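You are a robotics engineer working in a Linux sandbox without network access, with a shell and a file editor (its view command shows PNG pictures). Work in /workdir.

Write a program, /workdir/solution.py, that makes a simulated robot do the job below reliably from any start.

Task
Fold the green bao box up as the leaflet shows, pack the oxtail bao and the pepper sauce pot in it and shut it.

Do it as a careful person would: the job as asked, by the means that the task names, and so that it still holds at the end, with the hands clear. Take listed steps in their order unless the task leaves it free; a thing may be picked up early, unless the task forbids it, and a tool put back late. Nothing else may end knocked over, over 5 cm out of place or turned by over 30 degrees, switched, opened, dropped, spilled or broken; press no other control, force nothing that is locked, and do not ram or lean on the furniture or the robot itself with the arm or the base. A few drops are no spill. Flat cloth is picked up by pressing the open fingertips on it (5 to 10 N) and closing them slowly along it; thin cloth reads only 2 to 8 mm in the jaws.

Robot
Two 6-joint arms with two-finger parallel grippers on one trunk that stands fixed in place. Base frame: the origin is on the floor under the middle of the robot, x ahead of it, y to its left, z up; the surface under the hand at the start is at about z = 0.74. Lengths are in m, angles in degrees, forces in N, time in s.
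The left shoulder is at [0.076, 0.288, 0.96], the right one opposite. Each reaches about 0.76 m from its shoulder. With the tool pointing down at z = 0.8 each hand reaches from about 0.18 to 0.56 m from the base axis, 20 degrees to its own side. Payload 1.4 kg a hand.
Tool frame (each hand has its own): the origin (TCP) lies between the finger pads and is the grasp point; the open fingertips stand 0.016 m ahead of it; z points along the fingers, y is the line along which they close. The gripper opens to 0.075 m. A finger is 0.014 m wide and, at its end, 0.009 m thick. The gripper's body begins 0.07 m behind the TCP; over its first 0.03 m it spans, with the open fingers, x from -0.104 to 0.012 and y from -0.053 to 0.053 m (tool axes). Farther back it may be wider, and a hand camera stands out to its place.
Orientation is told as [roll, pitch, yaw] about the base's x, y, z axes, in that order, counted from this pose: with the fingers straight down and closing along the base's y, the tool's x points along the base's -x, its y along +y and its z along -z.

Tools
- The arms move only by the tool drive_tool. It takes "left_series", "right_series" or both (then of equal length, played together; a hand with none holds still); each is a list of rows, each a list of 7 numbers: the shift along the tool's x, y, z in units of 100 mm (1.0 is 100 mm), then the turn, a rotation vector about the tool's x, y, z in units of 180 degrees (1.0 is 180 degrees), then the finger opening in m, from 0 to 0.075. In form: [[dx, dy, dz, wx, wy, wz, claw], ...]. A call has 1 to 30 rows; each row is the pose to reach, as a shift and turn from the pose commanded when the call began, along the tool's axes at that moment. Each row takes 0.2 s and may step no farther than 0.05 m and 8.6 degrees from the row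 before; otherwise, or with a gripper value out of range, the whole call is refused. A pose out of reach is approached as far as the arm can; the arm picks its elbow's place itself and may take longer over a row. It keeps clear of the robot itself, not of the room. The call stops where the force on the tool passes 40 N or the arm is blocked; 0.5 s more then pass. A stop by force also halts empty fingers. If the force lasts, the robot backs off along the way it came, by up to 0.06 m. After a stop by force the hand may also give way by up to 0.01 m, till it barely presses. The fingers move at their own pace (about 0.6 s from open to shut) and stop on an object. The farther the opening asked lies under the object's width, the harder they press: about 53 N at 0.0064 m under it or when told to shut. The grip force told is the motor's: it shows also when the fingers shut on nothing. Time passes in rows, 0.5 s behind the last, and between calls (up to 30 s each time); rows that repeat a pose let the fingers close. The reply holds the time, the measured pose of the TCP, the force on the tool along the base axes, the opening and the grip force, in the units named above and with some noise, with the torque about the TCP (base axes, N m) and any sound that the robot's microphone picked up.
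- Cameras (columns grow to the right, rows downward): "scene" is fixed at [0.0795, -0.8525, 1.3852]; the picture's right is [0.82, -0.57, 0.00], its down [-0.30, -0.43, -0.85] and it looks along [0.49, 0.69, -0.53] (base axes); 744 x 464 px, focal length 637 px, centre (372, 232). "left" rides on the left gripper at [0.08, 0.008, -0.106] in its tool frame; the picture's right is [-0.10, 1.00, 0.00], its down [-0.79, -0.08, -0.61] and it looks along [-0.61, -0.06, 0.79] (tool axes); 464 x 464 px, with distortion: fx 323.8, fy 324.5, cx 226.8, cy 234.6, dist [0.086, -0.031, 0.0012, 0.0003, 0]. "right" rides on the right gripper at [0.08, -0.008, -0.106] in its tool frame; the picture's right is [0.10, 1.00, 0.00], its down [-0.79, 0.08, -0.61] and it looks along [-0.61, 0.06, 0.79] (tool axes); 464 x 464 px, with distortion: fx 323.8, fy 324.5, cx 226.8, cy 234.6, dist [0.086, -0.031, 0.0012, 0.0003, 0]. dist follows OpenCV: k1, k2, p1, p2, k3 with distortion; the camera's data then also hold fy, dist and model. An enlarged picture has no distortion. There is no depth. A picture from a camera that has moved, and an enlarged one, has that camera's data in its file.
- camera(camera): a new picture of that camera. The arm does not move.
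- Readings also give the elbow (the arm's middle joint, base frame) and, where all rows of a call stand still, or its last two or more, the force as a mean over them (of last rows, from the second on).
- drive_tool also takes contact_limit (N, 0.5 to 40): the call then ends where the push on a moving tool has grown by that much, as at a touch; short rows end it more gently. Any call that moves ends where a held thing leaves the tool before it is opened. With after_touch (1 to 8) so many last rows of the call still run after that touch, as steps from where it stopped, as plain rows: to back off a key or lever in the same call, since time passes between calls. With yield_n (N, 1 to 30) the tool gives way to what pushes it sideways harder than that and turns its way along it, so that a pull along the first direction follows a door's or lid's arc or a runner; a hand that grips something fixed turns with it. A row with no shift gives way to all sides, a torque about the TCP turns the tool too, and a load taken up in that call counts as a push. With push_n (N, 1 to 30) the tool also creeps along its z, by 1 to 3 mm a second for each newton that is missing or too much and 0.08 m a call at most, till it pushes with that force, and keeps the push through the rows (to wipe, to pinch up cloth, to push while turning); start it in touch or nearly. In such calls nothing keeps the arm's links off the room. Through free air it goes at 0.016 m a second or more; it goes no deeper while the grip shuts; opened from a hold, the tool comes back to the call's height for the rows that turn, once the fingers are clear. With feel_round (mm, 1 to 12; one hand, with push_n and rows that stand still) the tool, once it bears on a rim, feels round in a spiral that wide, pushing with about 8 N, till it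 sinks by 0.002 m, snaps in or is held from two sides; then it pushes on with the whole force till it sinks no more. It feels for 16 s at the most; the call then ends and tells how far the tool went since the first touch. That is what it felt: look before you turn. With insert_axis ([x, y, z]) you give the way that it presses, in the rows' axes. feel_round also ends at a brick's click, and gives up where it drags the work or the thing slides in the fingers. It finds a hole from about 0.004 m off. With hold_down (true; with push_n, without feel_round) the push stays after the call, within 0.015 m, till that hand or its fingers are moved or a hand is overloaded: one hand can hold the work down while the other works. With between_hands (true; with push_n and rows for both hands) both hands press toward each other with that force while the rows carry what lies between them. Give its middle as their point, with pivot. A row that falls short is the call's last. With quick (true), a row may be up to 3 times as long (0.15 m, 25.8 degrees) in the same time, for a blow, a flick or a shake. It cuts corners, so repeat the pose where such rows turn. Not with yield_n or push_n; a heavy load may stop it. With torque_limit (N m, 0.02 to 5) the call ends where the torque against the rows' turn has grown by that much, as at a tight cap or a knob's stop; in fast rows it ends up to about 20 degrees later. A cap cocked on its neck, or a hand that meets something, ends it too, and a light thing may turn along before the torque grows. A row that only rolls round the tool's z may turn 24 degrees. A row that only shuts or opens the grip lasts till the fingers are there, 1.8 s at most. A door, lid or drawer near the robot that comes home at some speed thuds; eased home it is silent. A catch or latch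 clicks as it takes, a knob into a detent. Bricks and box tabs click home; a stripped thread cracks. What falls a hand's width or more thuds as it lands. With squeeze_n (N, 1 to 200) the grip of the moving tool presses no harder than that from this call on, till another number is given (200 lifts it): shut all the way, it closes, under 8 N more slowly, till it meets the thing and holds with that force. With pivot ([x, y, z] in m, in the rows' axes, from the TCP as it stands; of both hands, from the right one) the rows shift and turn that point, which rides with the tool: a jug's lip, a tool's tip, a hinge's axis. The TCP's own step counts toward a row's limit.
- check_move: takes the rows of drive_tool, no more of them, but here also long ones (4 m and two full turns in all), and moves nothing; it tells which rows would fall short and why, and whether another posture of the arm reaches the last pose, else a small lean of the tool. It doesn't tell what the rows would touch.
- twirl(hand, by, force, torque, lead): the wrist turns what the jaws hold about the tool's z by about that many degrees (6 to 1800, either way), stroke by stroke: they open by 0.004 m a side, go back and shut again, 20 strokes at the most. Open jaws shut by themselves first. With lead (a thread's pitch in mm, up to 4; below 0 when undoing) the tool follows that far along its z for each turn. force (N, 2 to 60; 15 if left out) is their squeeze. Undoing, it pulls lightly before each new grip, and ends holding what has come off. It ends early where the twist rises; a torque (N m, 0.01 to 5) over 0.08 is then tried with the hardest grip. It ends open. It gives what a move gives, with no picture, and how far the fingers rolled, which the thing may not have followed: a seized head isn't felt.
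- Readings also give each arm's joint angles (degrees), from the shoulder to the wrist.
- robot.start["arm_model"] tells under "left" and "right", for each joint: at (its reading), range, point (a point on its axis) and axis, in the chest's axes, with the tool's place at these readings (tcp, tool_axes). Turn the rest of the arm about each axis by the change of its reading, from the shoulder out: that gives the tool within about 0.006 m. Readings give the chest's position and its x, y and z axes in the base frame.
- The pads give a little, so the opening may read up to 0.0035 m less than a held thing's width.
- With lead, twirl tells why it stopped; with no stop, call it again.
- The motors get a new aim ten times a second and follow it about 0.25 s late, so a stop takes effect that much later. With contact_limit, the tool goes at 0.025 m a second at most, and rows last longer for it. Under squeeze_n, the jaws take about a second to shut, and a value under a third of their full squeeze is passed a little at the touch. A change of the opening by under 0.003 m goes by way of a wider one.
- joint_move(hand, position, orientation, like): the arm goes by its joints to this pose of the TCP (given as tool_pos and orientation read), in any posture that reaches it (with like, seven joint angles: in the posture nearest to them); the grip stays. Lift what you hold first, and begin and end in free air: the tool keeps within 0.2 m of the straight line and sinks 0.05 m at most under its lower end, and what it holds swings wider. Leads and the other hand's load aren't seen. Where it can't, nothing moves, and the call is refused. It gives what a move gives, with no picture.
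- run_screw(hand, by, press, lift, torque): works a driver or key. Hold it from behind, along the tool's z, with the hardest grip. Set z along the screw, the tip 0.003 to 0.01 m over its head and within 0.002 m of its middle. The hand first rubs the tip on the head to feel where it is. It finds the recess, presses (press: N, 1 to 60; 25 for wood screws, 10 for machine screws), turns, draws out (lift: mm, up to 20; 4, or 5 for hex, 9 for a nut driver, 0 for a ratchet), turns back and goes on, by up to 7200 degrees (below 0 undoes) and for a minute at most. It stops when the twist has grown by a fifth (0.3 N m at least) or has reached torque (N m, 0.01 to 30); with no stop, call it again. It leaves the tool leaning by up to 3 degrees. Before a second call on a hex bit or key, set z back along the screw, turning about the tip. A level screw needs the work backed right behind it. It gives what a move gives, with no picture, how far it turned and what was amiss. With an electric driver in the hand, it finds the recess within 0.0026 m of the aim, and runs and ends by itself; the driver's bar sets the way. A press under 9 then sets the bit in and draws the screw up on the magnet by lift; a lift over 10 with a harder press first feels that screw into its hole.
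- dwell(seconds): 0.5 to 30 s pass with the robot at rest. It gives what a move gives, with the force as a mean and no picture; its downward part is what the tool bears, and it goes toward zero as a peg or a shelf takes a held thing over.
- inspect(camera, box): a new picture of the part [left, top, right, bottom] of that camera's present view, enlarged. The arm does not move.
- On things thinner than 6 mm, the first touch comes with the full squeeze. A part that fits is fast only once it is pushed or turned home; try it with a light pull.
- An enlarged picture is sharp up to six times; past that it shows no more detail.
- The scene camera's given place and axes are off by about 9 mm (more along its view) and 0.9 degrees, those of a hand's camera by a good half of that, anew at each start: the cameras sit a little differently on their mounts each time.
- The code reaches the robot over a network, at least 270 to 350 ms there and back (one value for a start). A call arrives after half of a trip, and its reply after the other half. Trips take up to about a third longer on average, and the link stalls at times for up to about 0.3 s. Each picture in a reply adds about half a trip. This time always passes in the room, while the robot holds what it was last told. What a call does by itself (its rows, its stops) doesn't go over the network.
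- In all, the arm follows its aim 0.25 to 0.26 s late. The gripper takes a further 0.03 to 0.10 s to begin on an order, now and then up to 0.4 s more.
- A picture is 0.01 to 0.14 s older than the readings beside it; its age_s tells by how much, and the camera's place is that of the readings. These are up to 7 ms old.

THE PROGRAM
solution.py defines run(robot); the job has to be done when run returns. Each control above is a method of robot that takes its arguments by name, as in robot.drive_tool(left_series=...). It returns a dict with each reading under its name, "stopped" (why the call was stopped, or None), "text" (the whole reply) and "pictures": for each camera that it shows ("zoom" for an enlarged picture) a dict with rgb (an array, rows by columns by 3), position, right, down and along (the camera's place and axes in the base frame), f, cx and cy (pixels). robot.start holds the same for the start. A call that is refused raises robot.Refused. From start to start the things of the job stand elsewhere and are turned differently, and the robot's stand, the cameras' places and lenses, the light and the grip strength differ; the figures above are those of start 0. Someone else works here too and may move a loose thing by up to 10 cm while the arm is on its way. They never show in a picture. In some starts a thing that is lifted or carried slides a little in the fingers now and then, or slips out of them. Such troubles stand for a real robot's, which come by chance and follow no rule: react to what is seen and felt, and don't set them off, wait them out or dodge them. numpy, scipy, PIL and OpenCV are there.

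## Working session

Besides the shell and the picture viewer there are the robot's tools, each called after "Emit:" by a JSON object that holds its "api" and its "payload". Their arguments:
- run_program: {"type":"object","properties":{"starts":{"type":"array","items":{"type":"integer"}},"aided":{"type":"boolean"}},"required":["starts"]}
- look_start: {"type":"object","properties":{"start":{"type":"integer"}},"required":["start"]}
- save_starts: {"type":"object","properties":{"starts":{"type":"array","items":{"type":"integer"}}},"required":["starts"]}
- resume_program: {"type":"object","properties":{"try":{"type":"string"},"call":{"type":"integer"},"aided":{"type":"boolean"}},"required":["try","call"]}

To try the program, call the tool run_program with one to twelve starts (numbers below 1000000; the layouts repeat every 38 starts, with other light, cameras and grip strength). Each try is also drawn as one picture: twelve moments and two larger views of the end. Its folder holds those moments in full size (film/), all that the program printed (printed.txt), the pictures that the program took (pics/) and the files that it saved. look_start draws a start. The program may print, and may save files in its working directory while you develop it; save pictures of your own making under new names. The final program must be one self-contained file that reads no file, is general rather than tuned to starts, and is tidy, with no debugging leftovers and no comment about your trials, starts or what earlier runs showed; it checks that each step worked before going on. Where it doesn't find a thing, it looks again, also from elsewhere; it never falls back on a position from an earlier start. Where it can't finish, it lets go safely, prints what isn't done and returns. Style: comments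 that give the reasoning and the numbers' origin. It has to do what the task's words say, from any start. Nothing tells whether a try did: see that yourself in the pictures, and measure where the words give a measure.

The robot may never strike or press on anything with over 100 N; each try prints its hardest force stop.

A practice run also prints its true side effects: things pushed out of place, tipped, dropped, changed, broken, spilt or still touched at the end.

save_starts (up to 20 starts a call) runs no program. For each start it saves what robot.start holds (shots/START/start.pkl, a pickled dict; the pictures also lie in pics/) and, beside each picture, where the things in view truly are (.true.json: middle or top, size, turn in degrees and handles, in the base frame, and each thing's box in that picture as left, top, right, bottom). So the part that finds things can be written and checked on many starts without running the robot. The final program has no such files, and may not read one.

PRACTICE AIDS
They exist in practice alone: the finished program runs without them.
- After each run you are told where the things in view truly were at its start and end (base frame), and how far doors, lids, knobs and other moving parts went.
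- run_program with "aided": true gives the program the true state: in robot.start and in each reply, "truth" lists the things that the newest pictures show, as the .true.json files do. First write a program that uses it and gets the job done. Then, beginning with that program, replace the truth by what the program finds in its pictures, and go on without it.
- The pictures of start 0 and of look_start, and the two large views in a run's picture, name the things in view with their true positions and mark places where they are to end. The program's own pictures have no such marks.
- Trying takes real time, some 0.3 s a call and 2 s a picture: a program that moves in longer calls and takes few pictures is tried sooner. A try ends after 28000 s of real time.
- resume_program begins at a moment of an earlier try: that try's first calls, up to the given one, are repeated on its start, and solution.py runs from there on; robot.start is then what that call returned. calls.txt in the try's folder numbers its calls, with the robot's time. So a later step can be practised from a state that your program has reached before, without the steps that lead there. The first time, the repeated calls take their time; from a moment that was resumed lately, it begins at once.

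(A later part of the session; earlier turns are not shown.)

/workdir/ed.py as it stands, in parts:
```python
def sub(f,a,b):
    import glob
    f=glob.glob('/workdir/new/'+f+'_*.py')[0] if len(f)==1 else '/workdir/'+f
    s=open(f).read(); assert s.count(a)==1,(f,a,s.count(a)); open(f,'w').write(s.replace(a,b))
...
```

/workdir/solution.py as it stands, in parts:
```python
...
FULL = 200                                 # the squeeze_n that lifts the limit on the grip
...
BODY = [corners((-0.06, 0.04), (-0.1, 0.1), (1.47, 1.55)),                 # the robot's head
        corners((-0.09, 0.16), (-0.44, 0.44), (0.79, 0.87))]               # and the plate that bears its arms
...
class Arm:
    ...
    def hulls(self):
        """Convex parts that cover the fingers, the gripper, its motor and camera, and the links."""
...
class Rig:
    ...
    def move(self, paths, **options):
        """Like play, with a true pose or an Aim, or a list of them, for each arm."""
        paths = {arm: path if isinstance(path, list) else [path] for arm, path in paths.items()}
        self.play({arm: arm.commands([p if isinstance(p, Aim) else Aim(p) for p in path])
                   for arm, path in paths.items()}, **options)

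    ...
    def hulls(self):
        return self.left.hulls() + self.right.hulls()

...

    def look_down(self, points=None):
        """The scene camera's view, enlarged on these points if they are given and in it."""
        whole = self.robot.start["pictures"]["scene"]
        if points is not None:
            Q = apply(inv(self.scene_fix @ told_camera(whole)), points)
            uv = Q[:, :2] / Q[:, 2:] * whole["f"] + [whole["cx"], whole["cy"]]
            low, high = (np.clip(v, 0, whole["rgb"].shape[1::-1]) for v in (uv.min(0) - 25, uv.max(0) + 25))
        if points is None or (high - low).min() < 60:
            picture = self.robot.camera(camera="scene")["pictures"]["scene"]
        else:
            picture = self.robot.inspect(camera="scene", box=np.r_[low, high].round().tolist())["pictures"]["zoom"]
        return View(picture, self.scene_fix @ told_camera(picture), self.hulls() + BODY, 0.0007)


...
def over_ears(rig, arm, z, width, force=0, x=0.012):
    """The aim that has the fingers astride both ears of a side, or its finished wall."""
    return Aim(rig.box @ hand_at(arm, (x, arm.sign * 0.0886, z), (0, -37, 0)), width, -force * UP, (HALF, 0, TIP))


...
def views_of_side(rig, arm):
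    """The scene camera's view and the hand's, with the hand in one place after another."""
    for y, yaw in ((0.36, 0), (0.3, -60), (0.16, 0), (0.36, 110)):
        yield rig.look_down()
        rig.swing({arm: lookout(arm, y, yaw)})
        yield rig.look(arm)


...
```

```bash
cd /workdir; for s in 215 177 40 115 141 139; do echo "== $s"; cut -c1-150 runs/093_start$s/sum.txt | grep -v "drag\|find_blank\|STAGE"; done; python3 mk.py; cp -r new new_093; cat new/b_model.py new/j_sides.py
```

```text
== 215
#44    calib med 0.596 over 6: 0 max 2.763 prior 1.555
#44 survey 18 (320,65,32.4) true (318,65,32.0) scene fix [0.015, 0.49]
#58   RETREAT Stopped('the bao is not in the fingers')
#62   item bao (510,54,16.0) 0.287 true (414,492,171.4)
#64   item bao (237,260,96.0) 0.317 true (414,492,171.4)
#65   item bao (508,57,12.0) 0.29 true (414,492,171.4)
#69   item sauce pot (722,-526,0.0) 0.343 true (275,-425,126.4)
#94   see (319,64,32.4) rfe=-2 q90 | err 1.5 0.1
#103   see (392,21,12.6) tuck=-2 lfe=-1 q92 | err 1.1 0.6
#113   see (381,16,13.7)  q92 | err 1.2 0.4
#154    calib med 0.679 over 6: 0 max 3.139 prior 1.861
#154 survey 17 (382,16,13.8) true (380,16,14.0) scene fix [0.015, 0.511]
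#155 DONE t=301 real=413 cpu=31
== 177
#44    calib med 1.01 over 6: 2 max 22.863 prior 1.855
#44 survey 18 (319,65,32.4) true (318,65,32.0) scene fix [0.015, 0.803]
#65   item sauce pot (706,-524,0.0) 0.384 true (276,-425,126.4)
#67   item sauce pot (267,-426,0.0) 0.952 true (276,-425,126.4)
#71   item sauce pot (265,-424,0.0) 0.934 true (276,-425,126.4)
#74   item sauce pot (267,-424,0.0) 0.912 true (276,-425,126.4)
#86   item sauce pot (366,-410,0.0) 0.934 true (375,-407,125.4)
#90   see (317,64,32.4)  q91 | err 2.1 0.0
#99   see (390,20,13.0) lid=3 tuck=-2 lfe=-1 q90 | err 2.6 0.2
#109   see (381,16,13.7)  q92 | err 2.3 0.5
#150    calib med 0.931 over 6: 3 max 23.36 prior 2.177
#150 survey 17 (382,15,13.7) true (382,15,14.0) scene fix [0.015, 0.78]
#151 DONE t=294 real=393 cpu=28
== 40
#36    calib med 0.834 over 6: 0 max 2.622 prior 1.792
#36 survey 15 (452,201,-3.4) true (450,201,-3.7) scene fix [0.023, 0.941]
#37   item bao (316,420,52.0) 0.423 true (306,426,-158.7)
#59   item sauce pot (744,-127,0.0) 0.322 true (206,-132,-66.7)
#61   item sauce pot (253,-483,0.0) 0.252 true (206,-132,-66.7)
#62   item sauce pot (744,-127,0.0) 0.323 true (206,-132,-66.7)
#64   item sauce pot (387,-534,0.0) 0.255 true (206,-132,-66.7)
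#65   item sauce pot (744,-127,0.0) 0.326 true (206,-132,-66.7)
#67   item sauce pot (652,-243,0.0) 0.285 true (206,-132,-66.7)
#68   item sauce pot (451,-4,0.0) 0.291 true (206,-132,-66.7)
#70   item sauce pot (204,-141,0.0) 0.957 true (206,-132,-66.7)
#92   see (451,199,-3.3) lfe=2 li=2 rw=-2 q91 | err 2.1 0.1
#102   see (357,11,12.5) front=1 lfe=-2 lw=-2 rfe=-4 q89 | err 2.2 0.6 TRUE rfe:0
#110   see (373,13,14.7)  q90 | err 2.2 0.5
#151    calib med 0.963 over 6: 0 max 4.666 prior 1.755
#151 survey 17 (373,13,14.8) true (373,13,15.0) scene fix [0.023, 0.901]
#152 DONE t=297 real=407 cpu=27
== 115
#44    calib med 1.017 over 6: 1 max 10.404 prior 2.551
#44 survey 19 (351,80,-0.3) true (349,80,0.0) scene fix [0.005, 0.557]
#91   see (349,79,-0.3) rfe=-3 q91 | err 2.0 0.6
#99   see (371,19,12.9) lfe=-3 lbe=-2 q90 | err 1.2 0.2
#140    calib med 0.952 over 6: 7 max 35.546 prior 2.558
#140 survey 17 (371,19,12.9) true (371,19,13.0) scene fix [0.005, 0.564]
#141 DONE t=265 real=353 cpu=27
== 141
#42    calib med 0.917 over 6: 0 max 2.602 prior 1.725
#42 survey 17 (444,26,8.8) true (443,26,9.0) scene fix [0.02, 0.662]
#63   item sauce pot (704,-143,0.0) 0.285 true (462,-237,-40.2)
#65   item sauce pot (265,-483,0.0) 0.275 true (462,-237,-40.2)
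#66   item sauce pot (445,-544,0.0) 0.276 true (462,-237,-40.2)
#68   item sauce pot (453,-240,0.0) 0.952 true (462,-237,-40.2)
#90   see (442,26,8.8) lid=2 q89 | err 1.9 0.3
#99   see (381,17,13.7)  q88 | err 1.5 0.2
#140    calib med 0.987 over 6: 1 max 6.376 prior 1.71
#140 survey 17 (382,17,13.8) true (381,17,14.0) scene fix [0.019, 0.662]
#141 DONE t=271 real=364 cpu=23
== 139
#44    calib med 0.732 over 6: 0 max 3.828 prior 1.953
#44 survey 18 (320,65,32.4) true (318,65,32.0) scene fix [0.018, 0.84]
#45   item bao (466,365,72.0) 0.349 true (453,370,-150.6)
#91   see (318,64,32.3)  q92 | err 1.9 0.1
#101   see (389,18,13.6) lw=-2 q91 | err 1.7 0.2
#110   see (381,15,13.8)  q91 | err 1.7 0.5
#151    calib med 0.817 over 6: 0 max 4.096 prior 2.173
#151 survey 16 (381,16,14.0) true (381,16,14.0) scene fix [0.019, 0.815]
#152 DONE t=296 real=403 cpu=26
1981 lines
# ---------------------------------------------------------------- the blank
# The box's frame: origin in the middle of the floor, x toward the lid, y to the left, z up from the
# card's mid-plane. The sizes (mm) were measured on a rectified picture of the flat blank.

CARD = 0.0016
SIDES = ("left", "right")


def blank_panels():
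    """name -> (parent, a point of its crease, the axis that folds it up, its outline)."""
    def whole(half):
        return half + [(x, -y) for x, y in reversed(half)]

    notch = [(-111.3, 0.1), (-112.8, 5.5), (-116.8, 9.5), (-122.3, 11)]
    tuck = [(232.4, 78.2), (271.8, 78.2), (280.2, 76.6), (287.3, 71.8), (292.1, 64.7), (293.8, 56.3)]
    ear = [(58.5, 88.6), (58.5, 136), (62.5, 139.8), (105.3, 139.8), (119.3, 115), (121, 88.6)]
    wing = [(125, 82.5), (126.2, 91.5), (129.8, 101.5), (136.2, 111.3), (145.2, 121), (156.8, 130.9),
            (170.5, 140.8), (206.3, 140.8), (227.5, 82.5)]
    outer = [(-56.6, 90.7), (-56.6, 157.7), (56.6, 157.7), (56.6, 90.7)]
    top = [(-53.5, 157.7), (-53.4, 162.5), (53.4, 162.5), (53.5, 157.7)]
    inner = [(-53.4, 162.5), (-50.6, 227.4), (50.6, 227.4), (53.4, 162.5)]
    panels = {"floor": (None, (0, 0), (0, 1), whole([(-56, 90.7), (56, 90.7)])),
              "front": ("floor", (-56, 0), (0, 1), whole(notch + [(-122.3, 88.6), (-56, 88.6)])),
              "back": ("floor", (56, 0), (0, -1), whole([(56, 88.6), (122.9, 88.6)])),
              "lid": ("back", (122.9, 0), (0, -1), whole([(122.9, 82.5), (232.4, 82.5)])),
              "tuck": ("lid", (232.4, 0), (0, -1), whole(tuck))}
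    for side, s in zip(SIDES, (1, -1)):
        for name, parent, outline in (
                ("front ear", "front", [(-x, y) for x, y in ear]), ("back ear", "back", ear),
                ("outer", "floor", outer), ("top", side + " outer", top), ("inner", side + " top", inner),
                ("wing", "lid", wing)):
            panels[side + " " + name] = (
                parent, (0, s * outline[0][1]), (s, 0), [(x, s * y) for x, y in outline])
    return {name: (parent, np.r_[point, 0] / 1000, np.r_[axis, 0.0],
                   np.c_[outline, np.zeros(len(outline))] / 1000)
            for name, (parent, point, axis, outline) in panels.items()}


PANELS = blank_panels()
NAMES = list(PANELS)
CREASES = NAMES[1:]          # a crease is named after the panel that it carries


def panel_frames(folds):
    """Where each panel's flat coordinates go, in the box's frame, at these crease angles."""
    frames = {}
    for name, (parent, point, axis, _) in PANELS.items():
        frames[name] = np.eye(4) if parent is None else (
            frames[parent] @ about(point, axis * np.radians(folds.get(name, 0.0))))
    return frames


def lying(x, y, turn):
    """The pose of a box whose floor lies on the table."""
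    return pose(rz(turn), (x, y, TABLE + CARD / 2))


def blank_raster():
    """The flat blank in cells of 1 mm about the floor's middle: each cell's panel, or -1."""
    raster = np.full((641, 641), -1, np.int16)
    for number, name in enumerate(NAMES):
        cells = np.round((PANELS[name][3][:, 1::-1] * 1000 + 320) * 16).astype(np.int32)
        cv2.fillPoly(raster, [cells], number, shift=4)
    return raster


RASTER = blank_raster()


def panel_at(P):
    cells = np.clip(np.nan_to_num(P[..., :2]) * 1000 + 320.5, 0, 640).astype(int)
    return RASTER[cells[..., 0], cells[..., 1]]


class Rims:
    """Points about 4 mm apart along the panels' edges, flat; a crease counts once."""

    def __init__(self):
        panel, point, along = [], [], []
        for number, name in enumerate(NAMES):
            outline = PANELS[name][3]
            if cv2.contourArea(outline[:, :2].astype(np.float32), True) < 0:
                outline = outline[::-1]
            for a, b in zip(outline, np.roll(outline, -1, 0)):
                count = max(1, round(np.linalg.norm(b - a) / 0.004))
                panel += [number] * count
                point += [a + (b - a) * (k + 0.5) / count for k in range(count)]
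                along += [(b - a) / count] * count
        panel, point, along = np.array(panel), np.array(point), np.array(along)
        out = np.cross(along, UP) / np.linalg.norm(along, axis=1)[:, None]
        beyond = panel_at(point + 0.002 * out)
        parent = np.array([NAMES.index(PANELS[name][0] or name) for name in NAMES])
        keep = (beyond != parent[panel]) & (beyond != panel)
        self.panel, self.point, self.along, self.out = panel[keep], point[keep], along[keep], out[keep]
        self.crease = np.where((beyond > 0) & (parent[beyond] == panel), beyond, 0)[keep]
        self.outline = panel_at(self.point + 0.005 * self.out) < 0


RIMS = Rims()
# ---------------------------------------------------------------- side walls

# The inner finger's way with the inner wall, over the ears and down: outward, height, opening, pitch, roll.
ROLL_PATH = [(0.230, 0.050, 0, -20, 25), (0.180, 0.040, 0, -20, 30), (0.151, 0.061, 0, -35, 25),
             (0.127, 0.078, 0.02, -40, 25), (0.098, 0.086, 0.04, -40, 25), (0.071, 0.084, 0.042, -40, 22),
             (0.046, 0.076, 0.044, -40, 15), (0.042, 0.055, 0.044, -40, 8), (0.046, 0.032, 0.040, -40, 3)]
# A wall that has been rolled before keeps its curl and is pushed up by the outer finger instead, while
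# the inner one passes over it: the wall's angle, distance from its crease, opening, the hand's lean.
AGAIN_PATH = [(22, 0.13, OPEN, 50), (30, 0.055, OPEN, 55), (50, 0.05, OPEN, 50), (70, 0.05, OPEN, 40),
              (90, 0.05, 0.052, 32)]


def rolling(rig, arm, *keys):
    return [touch(rig, arm, [0.008, arm.sign * y, z], [0, -arm.sign, 0], (0, pitch, roll),
                  width=width, finger=-arm.sign) for y, z, width, pitch, roll in keys]


def behind_outer(rig, arm, angle, radius, width, lean):
    name = arm.side + " outer"
    point = apply(panel_frames({name: angle})[name], [0.008, arm.sign * (0.0907 + radius), -CARD / 2])
    R = rx(-arm.sign * lean) @ hand_axes(arm, 0, -40, 0)
    return Aim(rig.box @ pose(R, point - R @ [0, arm.sign * width / 2, TIP]), width)


def over_ears(rig, arm, z, width, force=0, x=0.012):
    """The aim that has the fingers astride both ears of a side, or its finished wall."""
    return Aim(rig.box @ hand_at(arm, (x, arm.sign * 0.0886, z), (0, -37, 0)), width, -force * UP, (HALF, 0, TIP))


def leave_ears(rig, arm):
    rig.move({arm: [over_ears(rig, arm, *key) for key in (
        (0.007, 0.0), *[(0.007, 0.016)] * 4, (0.025, 0.05), (0.025, 0.05), (0.08, 0.05, 0, -0.005), (0.12, 0.05, 0, -0.03))]},
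        squeeze_n=FULL)


def raise_side(rig, arm):
    """Bend the inner wall up, pinch it, and stand the flap upright once, while the ears can still give way."""
    names = [arm.side + part for part in (" outer", " top", " inner")]
    first, top, inner = (rig.folds[name] for name in names)
    if first + top + inner < 20:
        hook(rig, arm, np.array([0, arm.sign * 0.160, 0]), (0, arm.sign, 0), 0.0674, 75, (0, -5, -6), 4)
        rig.folds.update(zip(names, (0, 7, 26)))
        return rig.move({arm: rolling(rig, arm, (0.24, 0.09, 0.0, -20, 25))})

    def aim(outer, grip=None, out=0.052):
        bent = min(inner + 5, max(103, first + top + inner + 5) - outer - top)      # keeps off the other hand
        frame = panel_frames(dict(zip(names, (outer, top, bent))))[names[2]]
        twist = np.interp(outer + top + inner, (30, 90), (-10, -36))                # and off the lid
        return Aim(rig.box @ frame @ pose(hand_axes(arm, twist, 0, 90), (-0.01, arm.sign * (0.1625 + out), 0)), grip)

    rig.settle({arm: [aim(first + 10, 0.03, 0.12), aim(first, 0.024, 0.095)]}, squeeze_n=FULL)
    rig.move({arm: aim(first)}, step=0.012)
    rig.move({arm: aim(first, 0.0)}, hold=5, squeeze_n=35)
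    check_pinch(arm)
    rig.move({arm: [aim(angle) for angle in steps(first, 88)]}, step=0.015, hold=4)
    rig.move({arm: [aim(angle) for angle in steps(88, 50, 15)]})
    rig.move({arm: [aim(50, 0.03)] * 4 + [aim(50, out=0.1)]}, squeeze_n=FULL)
    rig.folds[names[0]] = 38


def erect_back(rig, arm, holder):
    """Hold the back wall at about 87 degrees while the holder shuts on its ears, which locks both walls.

    The inner wall can't close over the ears of a wall under 84 degrees, and lands on the top of one
    over 90. That is finer than the arm can aim, so the wall is let back from where it stops: at
    91.5 degrees its ears meet the floor.
    """
    def aim(angle, y=0.082, force=0):
        return press(rig, arm, {"back": angle}, "lid", (0.156, arm.sign * y), (-6, 0, 68), push=(-force, 0, 0))

    first = min(rig.folds["back"], 70) - 12
    rig.settle({arm: [aim(80, 0.19), aim(first, 0.17)]})
    rig.move({arm: [aim(first)] + [aim(angle, force=1) for angle in steps(first, 87)]}, hold=1)
    slack = np.interp(rig.folds[arm.side + " wing"], (-10, 0), (0.015, 0.009))       # a wing bent back bears too
    rig.move({arm: moved(rig, arm, Aim(arm.pose), slack, 0, 0)}, hold=1)
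    rig.move({holder: over_ears(rig, holder, 0.005, 0.0, 15)}, hold=3)
    rig.folds["back"] = 87
    rig.move({arm: [aim(72), aim(72, 0.18)]})


def roll_side(rig, arm):
    """Roll the inner wall over the ears and down into the box."""
    if rig.folds[arm.side + " top"] + rig.folds[arm.side + " inner"] < 70:
        start, path = rolling(rig, arm, *ROLL_PATH[:2]), rolling(rig, arm, *ROLL_PATH[2:])
    else:
        aims = [behind_outer(rig, arm, *key) for key in AGAIN_PATH]
        start, path = aims[:2], aims[2:] + rolling(rig, arm, *ROLL_PATH[-2:])
    rig.settle({arm: start})
    rig.move({arm: path}, step=0.012, hold=1)
    if gap(arm.pose, path[-1].target)[0] > 0.025:
        raise Stopped("the side wall is stuck")


def lock_side(rig, arm):
    """Shut the fingers lightly on both walls, and press their top with the palm till both tabs click.

    The palm reaches the top only at a pitch near -48 degrees: steeper, the fingertips meet the floor,
    flatter, the camera meets the table. So the hand rocks about that pitch as it presses harder.
    """
    def astride(width, z, force=0, y=0.092, pitch=-48, x=0.035):
        tip = (x, arm.sign * (y - max(width, 0.007) / 2), z)
        return Aim(rig.box @ hand_at(arm, tip, (0, pitch, 0)), width, -force * UP, (0, 0, -0.078))

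    rig.move({arm: astride(0.040, 0.025, 0, 0.100, -40, 0.008)}, step=0.01)
    rig.move({arm: astride(0.024, 0.025, 0, 0.092, -40, 0.008)}, hold=2)
    rig.move({arm: astride(0.024, 0.016, 0, 0.1005)}, step=0.01, hold=1)
    for squeeze in (6, 20):        # the tabs may scrape over the floor on their way to the slots
        rig.move({arm: astride(0.0, 0.016)}, hold=9, squeeze_n=squeeze)
        if arm.width < 0.0085:
            break
    if not 0.004 < arm.width < 0.0085:       # both walls with the ears between them read 6.3 mm
        raise Stopped("the side wall does not close")
    rig.clicks = 0
    for force, pitch in ((20, -48), (27, -48), (28, -51), (28, -45), (32, -48), (36, -48)):
        if rig.clicks < 2 and arm.force < 33:
            rig.move({arm: astride(0.0, 0.012, force, pitch=pitch)}, step=0.008, hold=3, squeeze_n=6)
    if rig.clicks:
        rig.locked.add(arm.side)
    rig.move({arm: [astride(0.0, 0.014, 3), astride(0.03, 0.022, 0, 0.1035)]}, step=0.01, hold=2, squeeze_n=FULL)
    rig.folds.update({arm.side + part: 90 for part in (" outer", " top", " inner")})
    rig.move({arm: [over_ears(rig, arm, *key) for key in (
        (0.03, 0.04), (0.08, 0.05, 0, -0.005), (0.12, 0.05, 0, -0.03))]})


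def go_astride(rig, arm):
    rig.settle({arm: [over_ears(rig, arm, 0.12, 0.06, 0, -0.03), over_ears(rig, arm, 0.08, 0.06, 0, -0.005)]})
    rig.move({arm: over_ears(rig, arm, 0.025, 0.06)}, step=0.015)


def fold_side(rig, arm):
    """One side wall, while the other hand stands on the floor astride the ears of the other side."""
    holder, outer = rig.other(arm), arm.side + " outer"
    if rig.folds[outer] > 20 or rig.folds["front"] < 83:       # leaning out, it lifts its ear into the fold
        slide(rig, square=True)
        home(rig)
        see(rig)
    go_astride(rig, holder)
    rig.move({holder: over_ears(rig, holder, 0.015, 0.014)}, step=0.015, hold=2)
    rig.move({holder: [over_ears(rig, holder, 0.003, 0.014), over_ears(rig, holder, 0.005, 0.014, 15)]},
             step=0.01, hold=1)
    see(rig)
    for _ in range(3):
        if rig.folds[outer] < 28:
            raise_side(rig, arm)
            home(rig, arm)
            see(rig)
    if rig.folds[outer] >= 28:
        if holder.side in rig.locked:       # that side holds the back wall upright
            rig.move({holder: over_ears(rig, holder, 0.005, 0.0, 15)}, hold=5, squeeze_n=15)
        else:
            erect_back(rig, arm, holder)
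            home(rig, arm)
        see(rig)
        if rig.folds[outer] > 80:           # the tabs sit in their slots, though not yet home
            go_astride(rig, arm)
        else:
            roll_side(rig, arm)
        lock_side(rig, arm)
        home(rig, arm)
    leave_ears(rig, holder)
```

```bash
cd /workdir; cat new/l_lid.py; python3 -m pyflakes solution.py 2>&1 | head; awk 'length > 120' solution.py | wc -l; grep -n "open(\|pickle\|print(\|start [0-9]\|trial\|debug\|TODO" solution.py
```

```text
# ---------------------------------------------------------------- the lid

def on_tuck(rig, arm, lid, tuck, slant, grip=None, deep=0.030, y=0.060):
    """The aim that has the tuck between the fingers, from the side and slanted toward its crease."""
    frame = panel_frames({"back": rig.folds["back"], "lid": lid, "tuck": tuck})["tuck"]
    along = -np.array([np.sin(np.radians(slant)), arm.sign * np.cos(np.radians(slant)), 0])
    across = -arm.sign * UP
    R = np.array([np.cross(across, along), across, along]).T
    return Aim(rig.box @ frame @ pose(R, (0.2324 + deep, arm.sign * y, 0)), grip)


def fold_wing(rig, arm):
    """As a front ear: one finger sweeps the wing in, and closing the hand takes it on toward the lid."""
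    name = arm.side + " wing"

    def aim(angle):
        point = (0.179, arm.sign * (0.0825 + np.interp(angle, (40, 90), (0.044, 0.036))))
        width = np.interp(angle, (30, 75, 110, 145, 163, 172), (0.0, 0.058, 0.054, 0.029, 0.012, 0.005))
        return press(rig, arm, {**rig.folds, name: angle}, name, point, (90, -72, 0), 0.5,
                     width=width, finger=-arm.sign)

    rig.settle({arm: [moved(rig, arm, aim(-22), -0.02, 0.07, 0.02), moved(rig, arm, aim(-22), 0, 0.05, 0)]},
               squeeze_n=FULL)
    rig.move({arm: aim(-22)})
    for first, last in ((-22, 100), (100, 165)):
        rig.move({arm: [aim(angle) for angle in steps(first, last, 12)]}, hold=4)
    rig.move({arm: [aim(angle) for angle in steps(165, 70, 15)] + [moved(rig, arm, aim(70), 0, 0.05, 0)]})
    rig.folds[name] = 90


WING_IN = 85       # a wing that stands out farther lands on the side wall
TUCK_BENT = 33     # once bent, it rests at about 44 degrees


def fold_lid_flaps(rig, arm):
    """The other hand pinches the tuck and bends it, and so holds the lid while this one folds its wing."""
    holder, lid, tuck = rig.other(arm), rig.folds["lid"], rig.folds["tuck"]
    slant = 3 if tuck < TUCK_BENT else 15
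    rig.settle({holder: [on_tuck(rig, holder, lid, tuck, slant + 30, 0.04, 0.06, 0.15),
                         on_tuck(rig, holder, lid, tuck, slant + 20, 0.04, 0.05, 0.105)]}, squeeze_n=FULL)
    rig.move({holder: on_tuck(rig, holder, lid, tuck, slant)}, step=0.015, hold=1)
    rig.move({holder: on_tuck(rig, holder, lid, tuck, slant, 0.0)}, hold=5, squeeze_n=35)
    check_pinch(holder)
    if tuck < TUCK_BENT:       # to about half of the right angle; shutting the lid does the rest
        keys = [(0, 25), (0, 50), (-1, 70), (-2, 85), (-3, 98), (-3, 98), (-1, 70), (0, 46)]
        rig.move({holder: [on_tuck(rig, holder, lid + more, angle, slant) for more, angle in keys if angle > tuck]},
                 step=0.012, hold=1)
        tuck = rig.folds["tuck"] = 44
    leave = [on_tuck(rig, holder, lid, tuck, slant + more, 0.045, *spot) for more, *spot in (
        [0], [0], [0], [15, 0.045, 0.105], [25, 0.05, 0.15])]
    see(rig)
    for _ in range(2):
        if rig.folds[arm.side + " wing"] < WING_IN:
            fold_wing(rig, arm)
            home(rig, arm)
            see(rig)
    rig.move({holder: leave}, squeeze_n=FULL)


# Lid, tuck, and the front finger's distance from the tuck's crease. The tuck is squeezed well past the
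# right angle, so that its edge comes down inside the front wall.
ROOF_KEYS = [(0, 60, 0.032), (0, 80, 0.032), (4, 100, 0.032), (18, 118, 0.032), (38, 125, 0.032),
             (54, 125, 0.032), (66, 119, 0.030), (73, 110, 0.024)]
ROOF_Y = 0.058      # leaves 3 cm between the grippers' bodies


def on_lid(rig, arm, lid, lean, width=0.07, force=0):
    """The aim that has the rear finger on the lid; wide open, the other one passes in front of the box."""
    return press(rig, arm, {"back": rig.folds["back"], "lid": lid}, "lid", (0.203, arm.sign * ROOF_Y),
                 (90, -42, 0, lean), width=width, finger=arm.sign, push=-force * UP)


def push_lid_home(rig):
    rig.move({arm: [on_lid(rig, arm, 85, 2, force=1), on_lid(rig, arm, 96, -5, force=3)] for arm in rig.arms},
             step=0.008, hold=2)
    rig.folds.update(lid=93, tuck=86)
    rig.move({arm: [on_lid(rig, arm, 92, -5), moved(rig, arm, on_lid(rig, arm, 88, 0), 0, 0, 0.06)]
              for arm in rig.arms})


def shut_lid(rig):
    """Take lid and tuck like a roof between the fingers, lower them together, and press the lid home.

    The box slides under 1 N. So the fingertips follow the card's own arcs, and two hands keep it square.
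    """
    back, first_lid, first_tuck = (rig.folds[name] for name in ("back", "lid", "tuck"))
    if first_lid > 64 and first_tuck > 60:       # the tuck is inside the front wall already
        aims = {arm: on_lid(rig, arm, first_lid - 6, 5) for arm in rig.arms}
        rig.settle({arm: [moved(rig, arm, aim, 0, 0.1, 0.05), moved(rig, arm, aim, 0, 0, 0.04), aim]
                    for arm, aim in aims.items()}, squeeze_n=FULL)
        return push_lid_home(rig)

    def roof(arm, lid, tuck, deep=0.032):
        frames = panel_frames({"back": back, "lid": lid, "tuck": tuck})
        R = hand_axes(arm, 90, -42, 0, np.clip(lid + tuck / 2 - 90, 8, 30))       # along the roof's bisector
        across = R[:, 1] * np.sign(R[0, 1])
        clear = CARD / 2 + THICK * max(-across @ frames["tuck"][:3, 2], 0)       # for the finger's outer corner
        front = apply(frames["tuck"], [0.2324 + deep, arm.sign * ROOF_Y, -clear])
        inward = frames["lid"][:3, 2]
        width = (apply(frames["lid"], [0.2, 0, -CARD / 2]) - front) @ inward / min(across @ inward, -0.05)
        width = np.clip(width + np.interp(lid + tuck, (60, 104, 136), (0.02, 0.01, 0)), 0.02, OPEN)
        return Aim(rig.box @ pose(R, front + across * width / 2 - R @ [HALF, 0, TIP]), width,
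                   -np.interp(lid, (0, 40), (0, 0.4)) * UP)

    def both(path, **options):
        rig.move({arm: path(arm) for arm in rig.arms}, **options)

    above = {arm: roof(arm, first_lid - 3, first_tuck - 10) for arm in rig.arms}
    rig.settle({arm: [moved(rig, arm, aim, -0.01, 0.12, 0.05), moved(rig, arm, aim, 0, 0, 0.04)]
                for arm, aim in above.items()}, squeeze_n=FULL)
    both(lambda arm: [above[arm], roof(arm, first_lid, first_tuck + 5)], step=0.01)
    for lid, tuck, deep in ROOF_KEYS:
        if tuck > first_tuck + 5 or lid > first_lid + 10:
            both(lambda arm: roof(arm, max(lid, first_lid), tuck, deep), step=0.01, hold=2)
    both(lambda arm: [on_lid(rig, arm, 75, 15, 0.04, 0.5), on_lid(rig, arm, 75, 5, 0.055, 0.5)], step=0.01, hold=1)
    both(lambda arm: on_lid(rig, arm, 76, 5, force=0.5), hold=2)
    push_lid_home(rig)
python3.13: No module named pyflakes
1
1037:                    for trial in (state + step, state - step):
1038:                        value = score(trial)
1040:                            best, state = value, trial
1052:            trials = np.tile(state, (np.prod([len(angles) for angles in scan.values()]), 1))
1053:            trials[:, slots] = list(product(*scan.values()))
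1054:            state = max([climb(start, slots, (4,)) for start in (state, max(trials, key=score))], key=score)
1975:            print(f"Stopped: {failure}. Not done: {'; '.join(name for name, _ in STAGES[number:])}.")
1979:                print("The hands could not be drawn clear.")
1981:    print("The box is folded, packed and shut.")
```

```bash
cd /workdir; python3 - <<'E'
from ed import *
sub('d', "def look_down(self, points=None):", "def look_down(self, points=None, body=BODY):")
sub('d', "self.hulls() + BODY, 0.0007)", "self.hulls() + body, 0.0007)")
sub('k', "        yield rig.look_down()\n", "        yield rig.look_down(body=[])       # an item may show just inside the body's generous outline\n")
sub('j', '''    rig.move({arm: [over_ears(rig, arm, *key) for key in (
        (0.007, 0.0), *[(0.007, 0.016)] * 4, (0.025, 0.05), (0.025, 0.05), (0.08, 0.05, 0, -0.005), (0.12, 0.05, 0, -0.03))]},
        squeeze_n=FULL)
''', '''    keys = [(0.007, 0.0)] + [(0.007, 0.016)] * 4 + [(0.025, 0.05)] * 2 + [
        (0.08, 0.05, 0, -0.005), (0.12, 0.05, 0, -0.03)]
    rig.move({arm: [over_ears(rig, arm, *key) for key in keys]}, squeeze_n=FULL)
''')
s = open('new/g_track.py').read().replace('trials', 'options').replace('trial', 'option'); open('new/g_track.py', 'w').write(s)
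E
python3 mk.py; awk 'length > 120' solution.py | wc -l; python3 dry2.py 0 0 0 2>&1 | tail -22; grep -n "option" new/g_track.py; rm -rf new_093; cp -r new new_093; cp solution.py final_093.py; head -20 solution.py
```

```text
1981 lines
0
#1 {'right trunk': '-112 body[-0.06 -0.54  1.  ]'} 
#2 {'right trunk': '-98 camera[-0.05 -0.45  1.07]'} swing:236 < home:48
== fold the back wall up
#22 {'left trunk': '-21 j5[0.12 0.2  1.02]'} raise_back:71 < fold_back_wall:19
   103 s
== fold the front wall up
   55 s
== fold the ears in
   109 s
== fold and lock the side walls
   203 s
== pack the bao and the pot
   65 s
== fold the lid's wings and tuck
#210 right margin 2 joint 4 row 16/24  fold_lid_flaps:46 < fold_wings:55
   63 s
== shut the lid
   30 s
167:                    for option in (state + step, state - step):
168:                        value = score(option)
170:                            best, state = value, option
182:            options = np.tile(state, (np.prod([len(angles) for angles in scan.values()]), 1))
183:            options[:, slots] = list(product(*scan.values()))
184:            state = max([climb(start, slots, (4,)) for start in (state, max(options, key=score))], key=score)
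"""Fold the bao box as its leaflet shows, pack the bao and the sauce pot, and shut the lid.

The card springs back to about 0.55 of the angle that it was folded to, so every crease is folded
far past the right angle. The arms read their own place only to some degrees, so they are first
calibrated on the flat blank. After each step a model of the blank is fitted to the pictures, and
the step is repeated where the fit shows that it did not take.
"""
import re
from itertools import product

import cv2
import numpy as np
from scipy.optimize import least_squares
from scipy.spatial import cKDTree
from scipy.spatial.transform import Rotation

TABLE = 0.74
UP = np.array([0, 0, 1.0])
DOWN = np.diag([-1.0, 1.0, -1.0])       # a tool's axes at orientation [0, 0, 0]
```

Emit:
{"api": "run_program", "payload": {"starts": [32,33,34,35,36,37,1003,2417,5150,7781,31416,90210]}}

```text
start 32: the program ran to its end; ended at 1261 s after 577 calls; force stops 0; side effects: none; picture: runs/094_start32/film.png
truly, at the start (base frame, m): green bao box middle [0.315, 0.035, 0.741], turned -75.0 degrees; oxtail bao middle [0.425, 0.42, 0.761], turned -51.0 degrees; green bao box inside top [0.318, 0.036, 0.742], turned -75.0 degrees; pepper sauce pot middle [0.222, -0.244, 0.756], turned 21.0 degrees; green bao box right outer wall middle [0.348, -0.085, 0.741], turned to -0.0 degrees (shut 90.0, open 0.0); green bao box right wall top middle [0.357, -0.119, 0.741], turned to 0.0 degrees (shut 90.0, open 0.0); green bao box right front ear middle [0.26, -0.097, 0.741], turned to -0.0 degrees (shut 90.0, open 0.0); green bao box right inner wall middle [0.366, -0.153, 0.741], turned to 0.0 degrees (shut 90.0, open 0.0); green bao box right back ear middle [0.429, -0.051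, 0.741], turned to 0.0 degrees (shut 90.0, open 0.0); green bao box front wall middle [0.229, 0.012, 0.741], turned to 0.0 degrees (shut 90.0, open 0.0); green bao box back wall middle [0.401, 0.059, 0.741], turned to -0.0 degrees (shut 90.0, open 0.0); green bao box right lid wing middle [0.515, -0.021, 0.741], turned to 0.0 degrees (shut 90.0, open 0.0); green bao box lid middle [0.486, 0.082, 0.741], turned to -0.0 degrees (shut 90.0, open 0.0); green bao box left front ear middle [0.2, 0.121, 0.741], turned to -0.0 degrees (shut 90.0, open 0.0); green bao box left outer wall middle [0.282, 0.155, 0.741], turned to -0.0 degrees (shut 90.0, open 0.0); green bao box left back ear middle [0.369, 0.168, 0.741], turned to 0.0 degrees (shut 90.0, open 0.0)
truly, at the end (base frame, m): green bao box middle [0.414, 0.01, 0.741], turned -90.0 degrees; green bao box left wall top middle [0.414, 0.099, 0.808], turned to 84.8 degrees (shut 90.0, open 0.0); green bao box right wall top middle [0.414, -0.079, 0.808], turned to 88.2 degrees (shut 90.0, open 0.0); green bao box left outer wall middle [0.414, 0.101, 0.775], turned to 89.6 degrees (shut 90.0, open 0.0); green bao box left lid wing middle [0.417, 0.093, 0.781], turned to 89.2 degrees (shut 90.0, open 0.0); green bao box left inner wall middle [0.414, 0.096, 0.775], turned to 94.5 degrees (shut 90.0, open 0.0); green bao box right outer wall middle [0.414, -0.081, 0.775], turned to 89.6 degrees (shut 90.0, open 0.0); green bao box right lid wing middle [0.417, -0.073, 0.781], turned to 90.1 degrees (shut 90.0, open 0.0); green bao box right inner wall middle [0.414, -0.076, 0.775], turned to 91.2 degrees (shut 90.0, open 0.0); green bao box lid middle [0.417, 0.01, 0.806], turned to 93.3 degrees (shut 90.0, open 0.0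); green bao box front wall middle [0.358, 0.01, 0.774], turned to 89.5 degrees (shut 90.0, open 0.0); green bao box tuck flap middle [0.361, 0.01, 0.773], turned to 86.1 degrees (shut 90.0, open 0.0); green bao box back wall middle [0.471, 0.01, 0.775], turned to 88.8 degrees (shut 90.0, open 0.0); leaflet middle [0.706, -0.265, 0.873], turned -92.0 degrees
truly, parts that move: green bao box right outer wall turns from 90 (shut) to 0 (open) degrees: -0 at the start, -2.8 to 90.3 on the way, 89.6 at the end; green bao box right wall top turns from 90 (shut) to 0 (open) degrees: 0 at the start, -0.9 to 102.3 on the way, 88.2 at the end; green bao box right front ear turns from 90 (shut) to 0 (open) degrees: -0 at the start, -9.4 to 162.7 on the way, 89.5 at the end; green bao box right inner wall turns from 90 (shut) to 0 (open) degrees: 0 at the start, 0 to 108 on the way, 91.2 at the end; green bao box right back ear turns from 90 (shut) to 0 (open) degrees: 0 at the start, -19 to 165.6 on the way, 89.5 at the end; green bao box front wall turns from 90 (shut) to 0 (open) degrees: 0 at the start, 0 to 145.5 on the way, 89.5 at the end; green bao box back wall turns from 90 (shut) to 0 (open) degrees: -0 at the start, -0 to 149 on the way, 88.8 at the end; green bao box right lid wing turns from 90 (shut) to 0 (open) degrees: 0 at the start, -1.7 to 166.1 on the way, 90.1 at the end
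The box is folded, packed and shut.

start 33: the program ran to its end; ended at 1254 s after 540 calls; force stops 0; side effects: none; picture: runs/094_start33/film.png
truly, at the start (base frame, m): green bao box middle [0.513, 0.025, 0.741], turned 171.0 degrees; oxtail bao middle [0.497, 0.237, 0.761], turned -103.0 degrees; green bao box inside top [0.512, 0.022, 0.742], turned 171.0 degrees; pepper sauce pot middle [0.486, -0.444, 0.756], turned 42.0 degrees; green bao box tuck flap middle [0.473, -0.235, 0.741], turned to -0.0 degrees (shut 90.0, open 0.0); green bao box right front ear middle [0.414, 0.129, 0.741], turned to -0.0 degrees (shut 90.0, open 0.0)
truly, at the end (base frame, m): green bao box middle [0.421, 0.0, 0.741], turned -88.0 degrees; green bao box left wall top middle [0.418, 0.089, 0.808], turned to 85.1 degrees (shut 90.0, open 0.0); green bao box right wall top middle [0.423, -0.088, 0.808], turned to 87.3 degrees (shut 90.0, open 0.0); green bao box left outer wall middle [0.418, 0.091, 0.775], turned to 89.6 degrees (shut 90.0, open 0.0); green bao box right front ear middle [0.392, -0.089, 0.773], turned to 89.5 degrees (shut 90.0, open 0.0); green bao box left lid wing middle [0.42, 0.083, 0.781], turned to 89.2 degrees (shut 90.0, open 0.0); green bao box right outer wall middle [0.423, -0.091, 0.775], turned to 89.6 degrees (shut 90.0, open 0.0); green bao box left inner wall middle [0.419, 0.086, 0.775], turned to 94.3 degrees (shut 90.0, open 0.0); green bao box right lid wing middle [0.425, -0.082, 0.781], turned to 90.0 degrees (shut 90.0, open 0.0); green bao box right inner wall middle [0.423, -0.085, 0.775], turned to 92.1 degrees (shut 90.0, open 0.0); green bao box lid middle [0.422, 0.001, 0.806], turned to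 92.1 degrees (shut 90.0, open 0.0); green bao box front wall middle [0.365, -0.001, 0.774], turned to 90.3 degrees (shut 90.0, open 0.0); green bao box tuck flap middle [0.367, -0.001, 0.773], turned to 87.4 degrees (shut 90.0, open 0.0); green bao box back wall middle [0.477, 0.002, 0.775], turned to 90.0 degrees (shut 90.0, open 0.0); leaflet middle [0.762, -0.417, 0.873], turned -97.0 degrees
truly, parts that move: green bao box tuck flap turns from 90 (shut) to 0 (open) degrees: -0 at the start, -1.1 to 120.2 on the way, 87.4 at the end; green bao box right front ear turns from 90 (shut) to 0 (open) degrees: -0 at the start, -7.5 to 162.5 on the way, 89.5 at the end; green bao box right inner wall turns from 90 (shut) to 0 (open) degrees: 0 at the start, 0 to 104.6 on the way, 92.1 at the end; green bao box right wall top turns from 90 (shut) to 0 (open) degrees: 0 at the start, -0.8 to 94.9 on the way, 87.3 at the end; green bao box right outer wall turns from 90 (shut) to 0 (open) degrees: -0 at the start, -3 to 90.1 on the way, 89.6 at the end; green bao box right back ear turns from 90 (shut) to 0 (open) degrees: 0 at the start, -14.8 to 164.6 on the way, 89.5 at the end; green bao box right lid wing turns from 90 (shut) to 0 (open) degrees: 0 at the start, -1.5 to 167.1 on the way, 90 at the end; green bao box front wall turns from 90 (shut) to 0 (open) degrees: 0 at the start, 0 to 144.5 on the way, 90.3 at the end
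The box is folded, packed and shut.

start 34: the program ran to its end; ended at 181 s after 91 calls; force stops 0; side effects: none; picture: runs/094_start34/film.png
truly, at the start (base frame, m): green bao box middle [0.518, -0.158, 0.741], turned 15.0 degrees; oxtail bao middle [0.488, 0.312, 0.761], turned 83.0 degrees; green bao box inside top [0.517, -0.154, 0.742], turned 15.0 degrees; pepper sauce pot middle [0.45, -0.344, 0.756], turned 38.0 degrees; green bao box left front ear middle [0.43, -0.272, 0.741], turned to -0.0 degrees (shut 90.0, open 0.0); square curry jar middle [0.555, -0.82, 0.79], turned -98.0 degrees; green bao box left inner wall middle [0.328, -0.208, 0.741], turned to 0.0 degrees (shut 90.0, open 0.0); green bao box tuck flap middle [0.451, 0.097, 0.741], turned to -0.0 degrees (shut 90.0, open 0.0); green bao box left wall top middle [0.363, -0.199, 0.741], turned to 0.0 degrees (shut 90.0, open 0.0); square allspice jar middle [0.645, -0.77, 0.79], turned -82.0 degrees
truly, at the end (base frame, m): green bao box middle [0.518, -0.158, 0.741], turned 15.0 degrees; oxtail bao middle [0.488, 0.312, 0.761], turned 83.0 degrees; green bao box inside top [0.517, -0.154, 0.742], turned 15.0 degrees; pepper sauce pot middle [0.45, -0.344, 0.756], turned 38.0 degrees; green bao box left outer wall middle [0.397, -0.189, 0.741], turned to -0.0 degrees (shut 90.0, open 0.0); green bao box left wall top middle [0.363, -0.199, 0.741], turned to 0.0 degrees (shut 90.0, open 0.0); green bao box left front ear middle [0.43, -0.272, 0.741], turned to -0.0 degrees (shut 90.0, open 0.0); green bao box left inner wall middle [0.328, -0.208, 0.741], turned to 0.0 degrees (shut 90.0, open 0.0); green bao box left back ear middle [0.386, -0.102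, 0.741], turned to 0.0 degrees (shut 90.0, open 0.0); green bao box tuck flap middle [0.451, 0.097, 0.741], turned to -0.0 degrees (shut 90.0, open 0.0); green bao box front wall middle [0.54, -0.244, 0.741], turned to 0.0 degrees (shut 90.0, open 0.0); green bao box back wall middle [0.495, -0.071, 0.741], turned to -0.0 degrees (shut 90.0, open 0.0); green bao box left lid wing middle [0.368, -0.012, 0.741], turned to 0.0 degrees (shut 90.0, open 0.0); green bao box lid middle [0.472, 0.014, 0.741], turned to -0.0 degrees (shut 90.0, open 0.0); green bao box right front ear middle [0.649, -0.214, 0.741], turned to -0.0 degrees (shut 90.0, open 0.0); green bao box right lid wing middle [0.576, 0.042, 0.741], turned to 0.0 degrees (shut 90.0, open 0.0)
truly, parts that move: green bao box left front ear turns from 90 (shut) to 0 (open) degrees: -0 at the start, -0 to -0 on the way, -0 at the end; green bao box left inner wall turns from 90 (shut) to 0 (open) degrees: 0 at the start, 0 to 0 on the way, 0 at the end; green bao box tuck flap turns from 90 (shut) to 0 (open) degrees: -0 at the start, -0 to -0 on the way, -0 at the end; green bao box left wall top turns from 90 (shut) to 0 (open) degrees: 0 at the start, 0 to 0 on the way, 0 at the end; green bao box left lid wing turns from 90 (shut) to 0 (open) degrees: 0 at the start, 0 to 0 on the way, 0 at the end; green bao box left back ear turns from 90 (shut) to 0 (open) degrees: 0 at the start, 0 to 0 on the way, 0 at the end; green bao box lid turns from 90 (shut) to 0 (open) degrees: -0 at the start, -0 to -0 on the way, -0 at the end; green bao box left outer wall turns from 90 (shut) to 0 (open) degrees: -0 at the start, -0 to -0 on the way, -0 at the end
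Stopped: the arms could not be calibrated on the blank. Not done: get ready; fold the back wall up; fold the front wall up; fold the ears in; fold and lock the side walls; pack the bao and the pot; fold the lid's wings and tuck; shut the lid.

start 35: the program ran to its end; ended at 1153 s after 511 calls; force stops 0; side effects: none; picture: runs/094_start35/film.png
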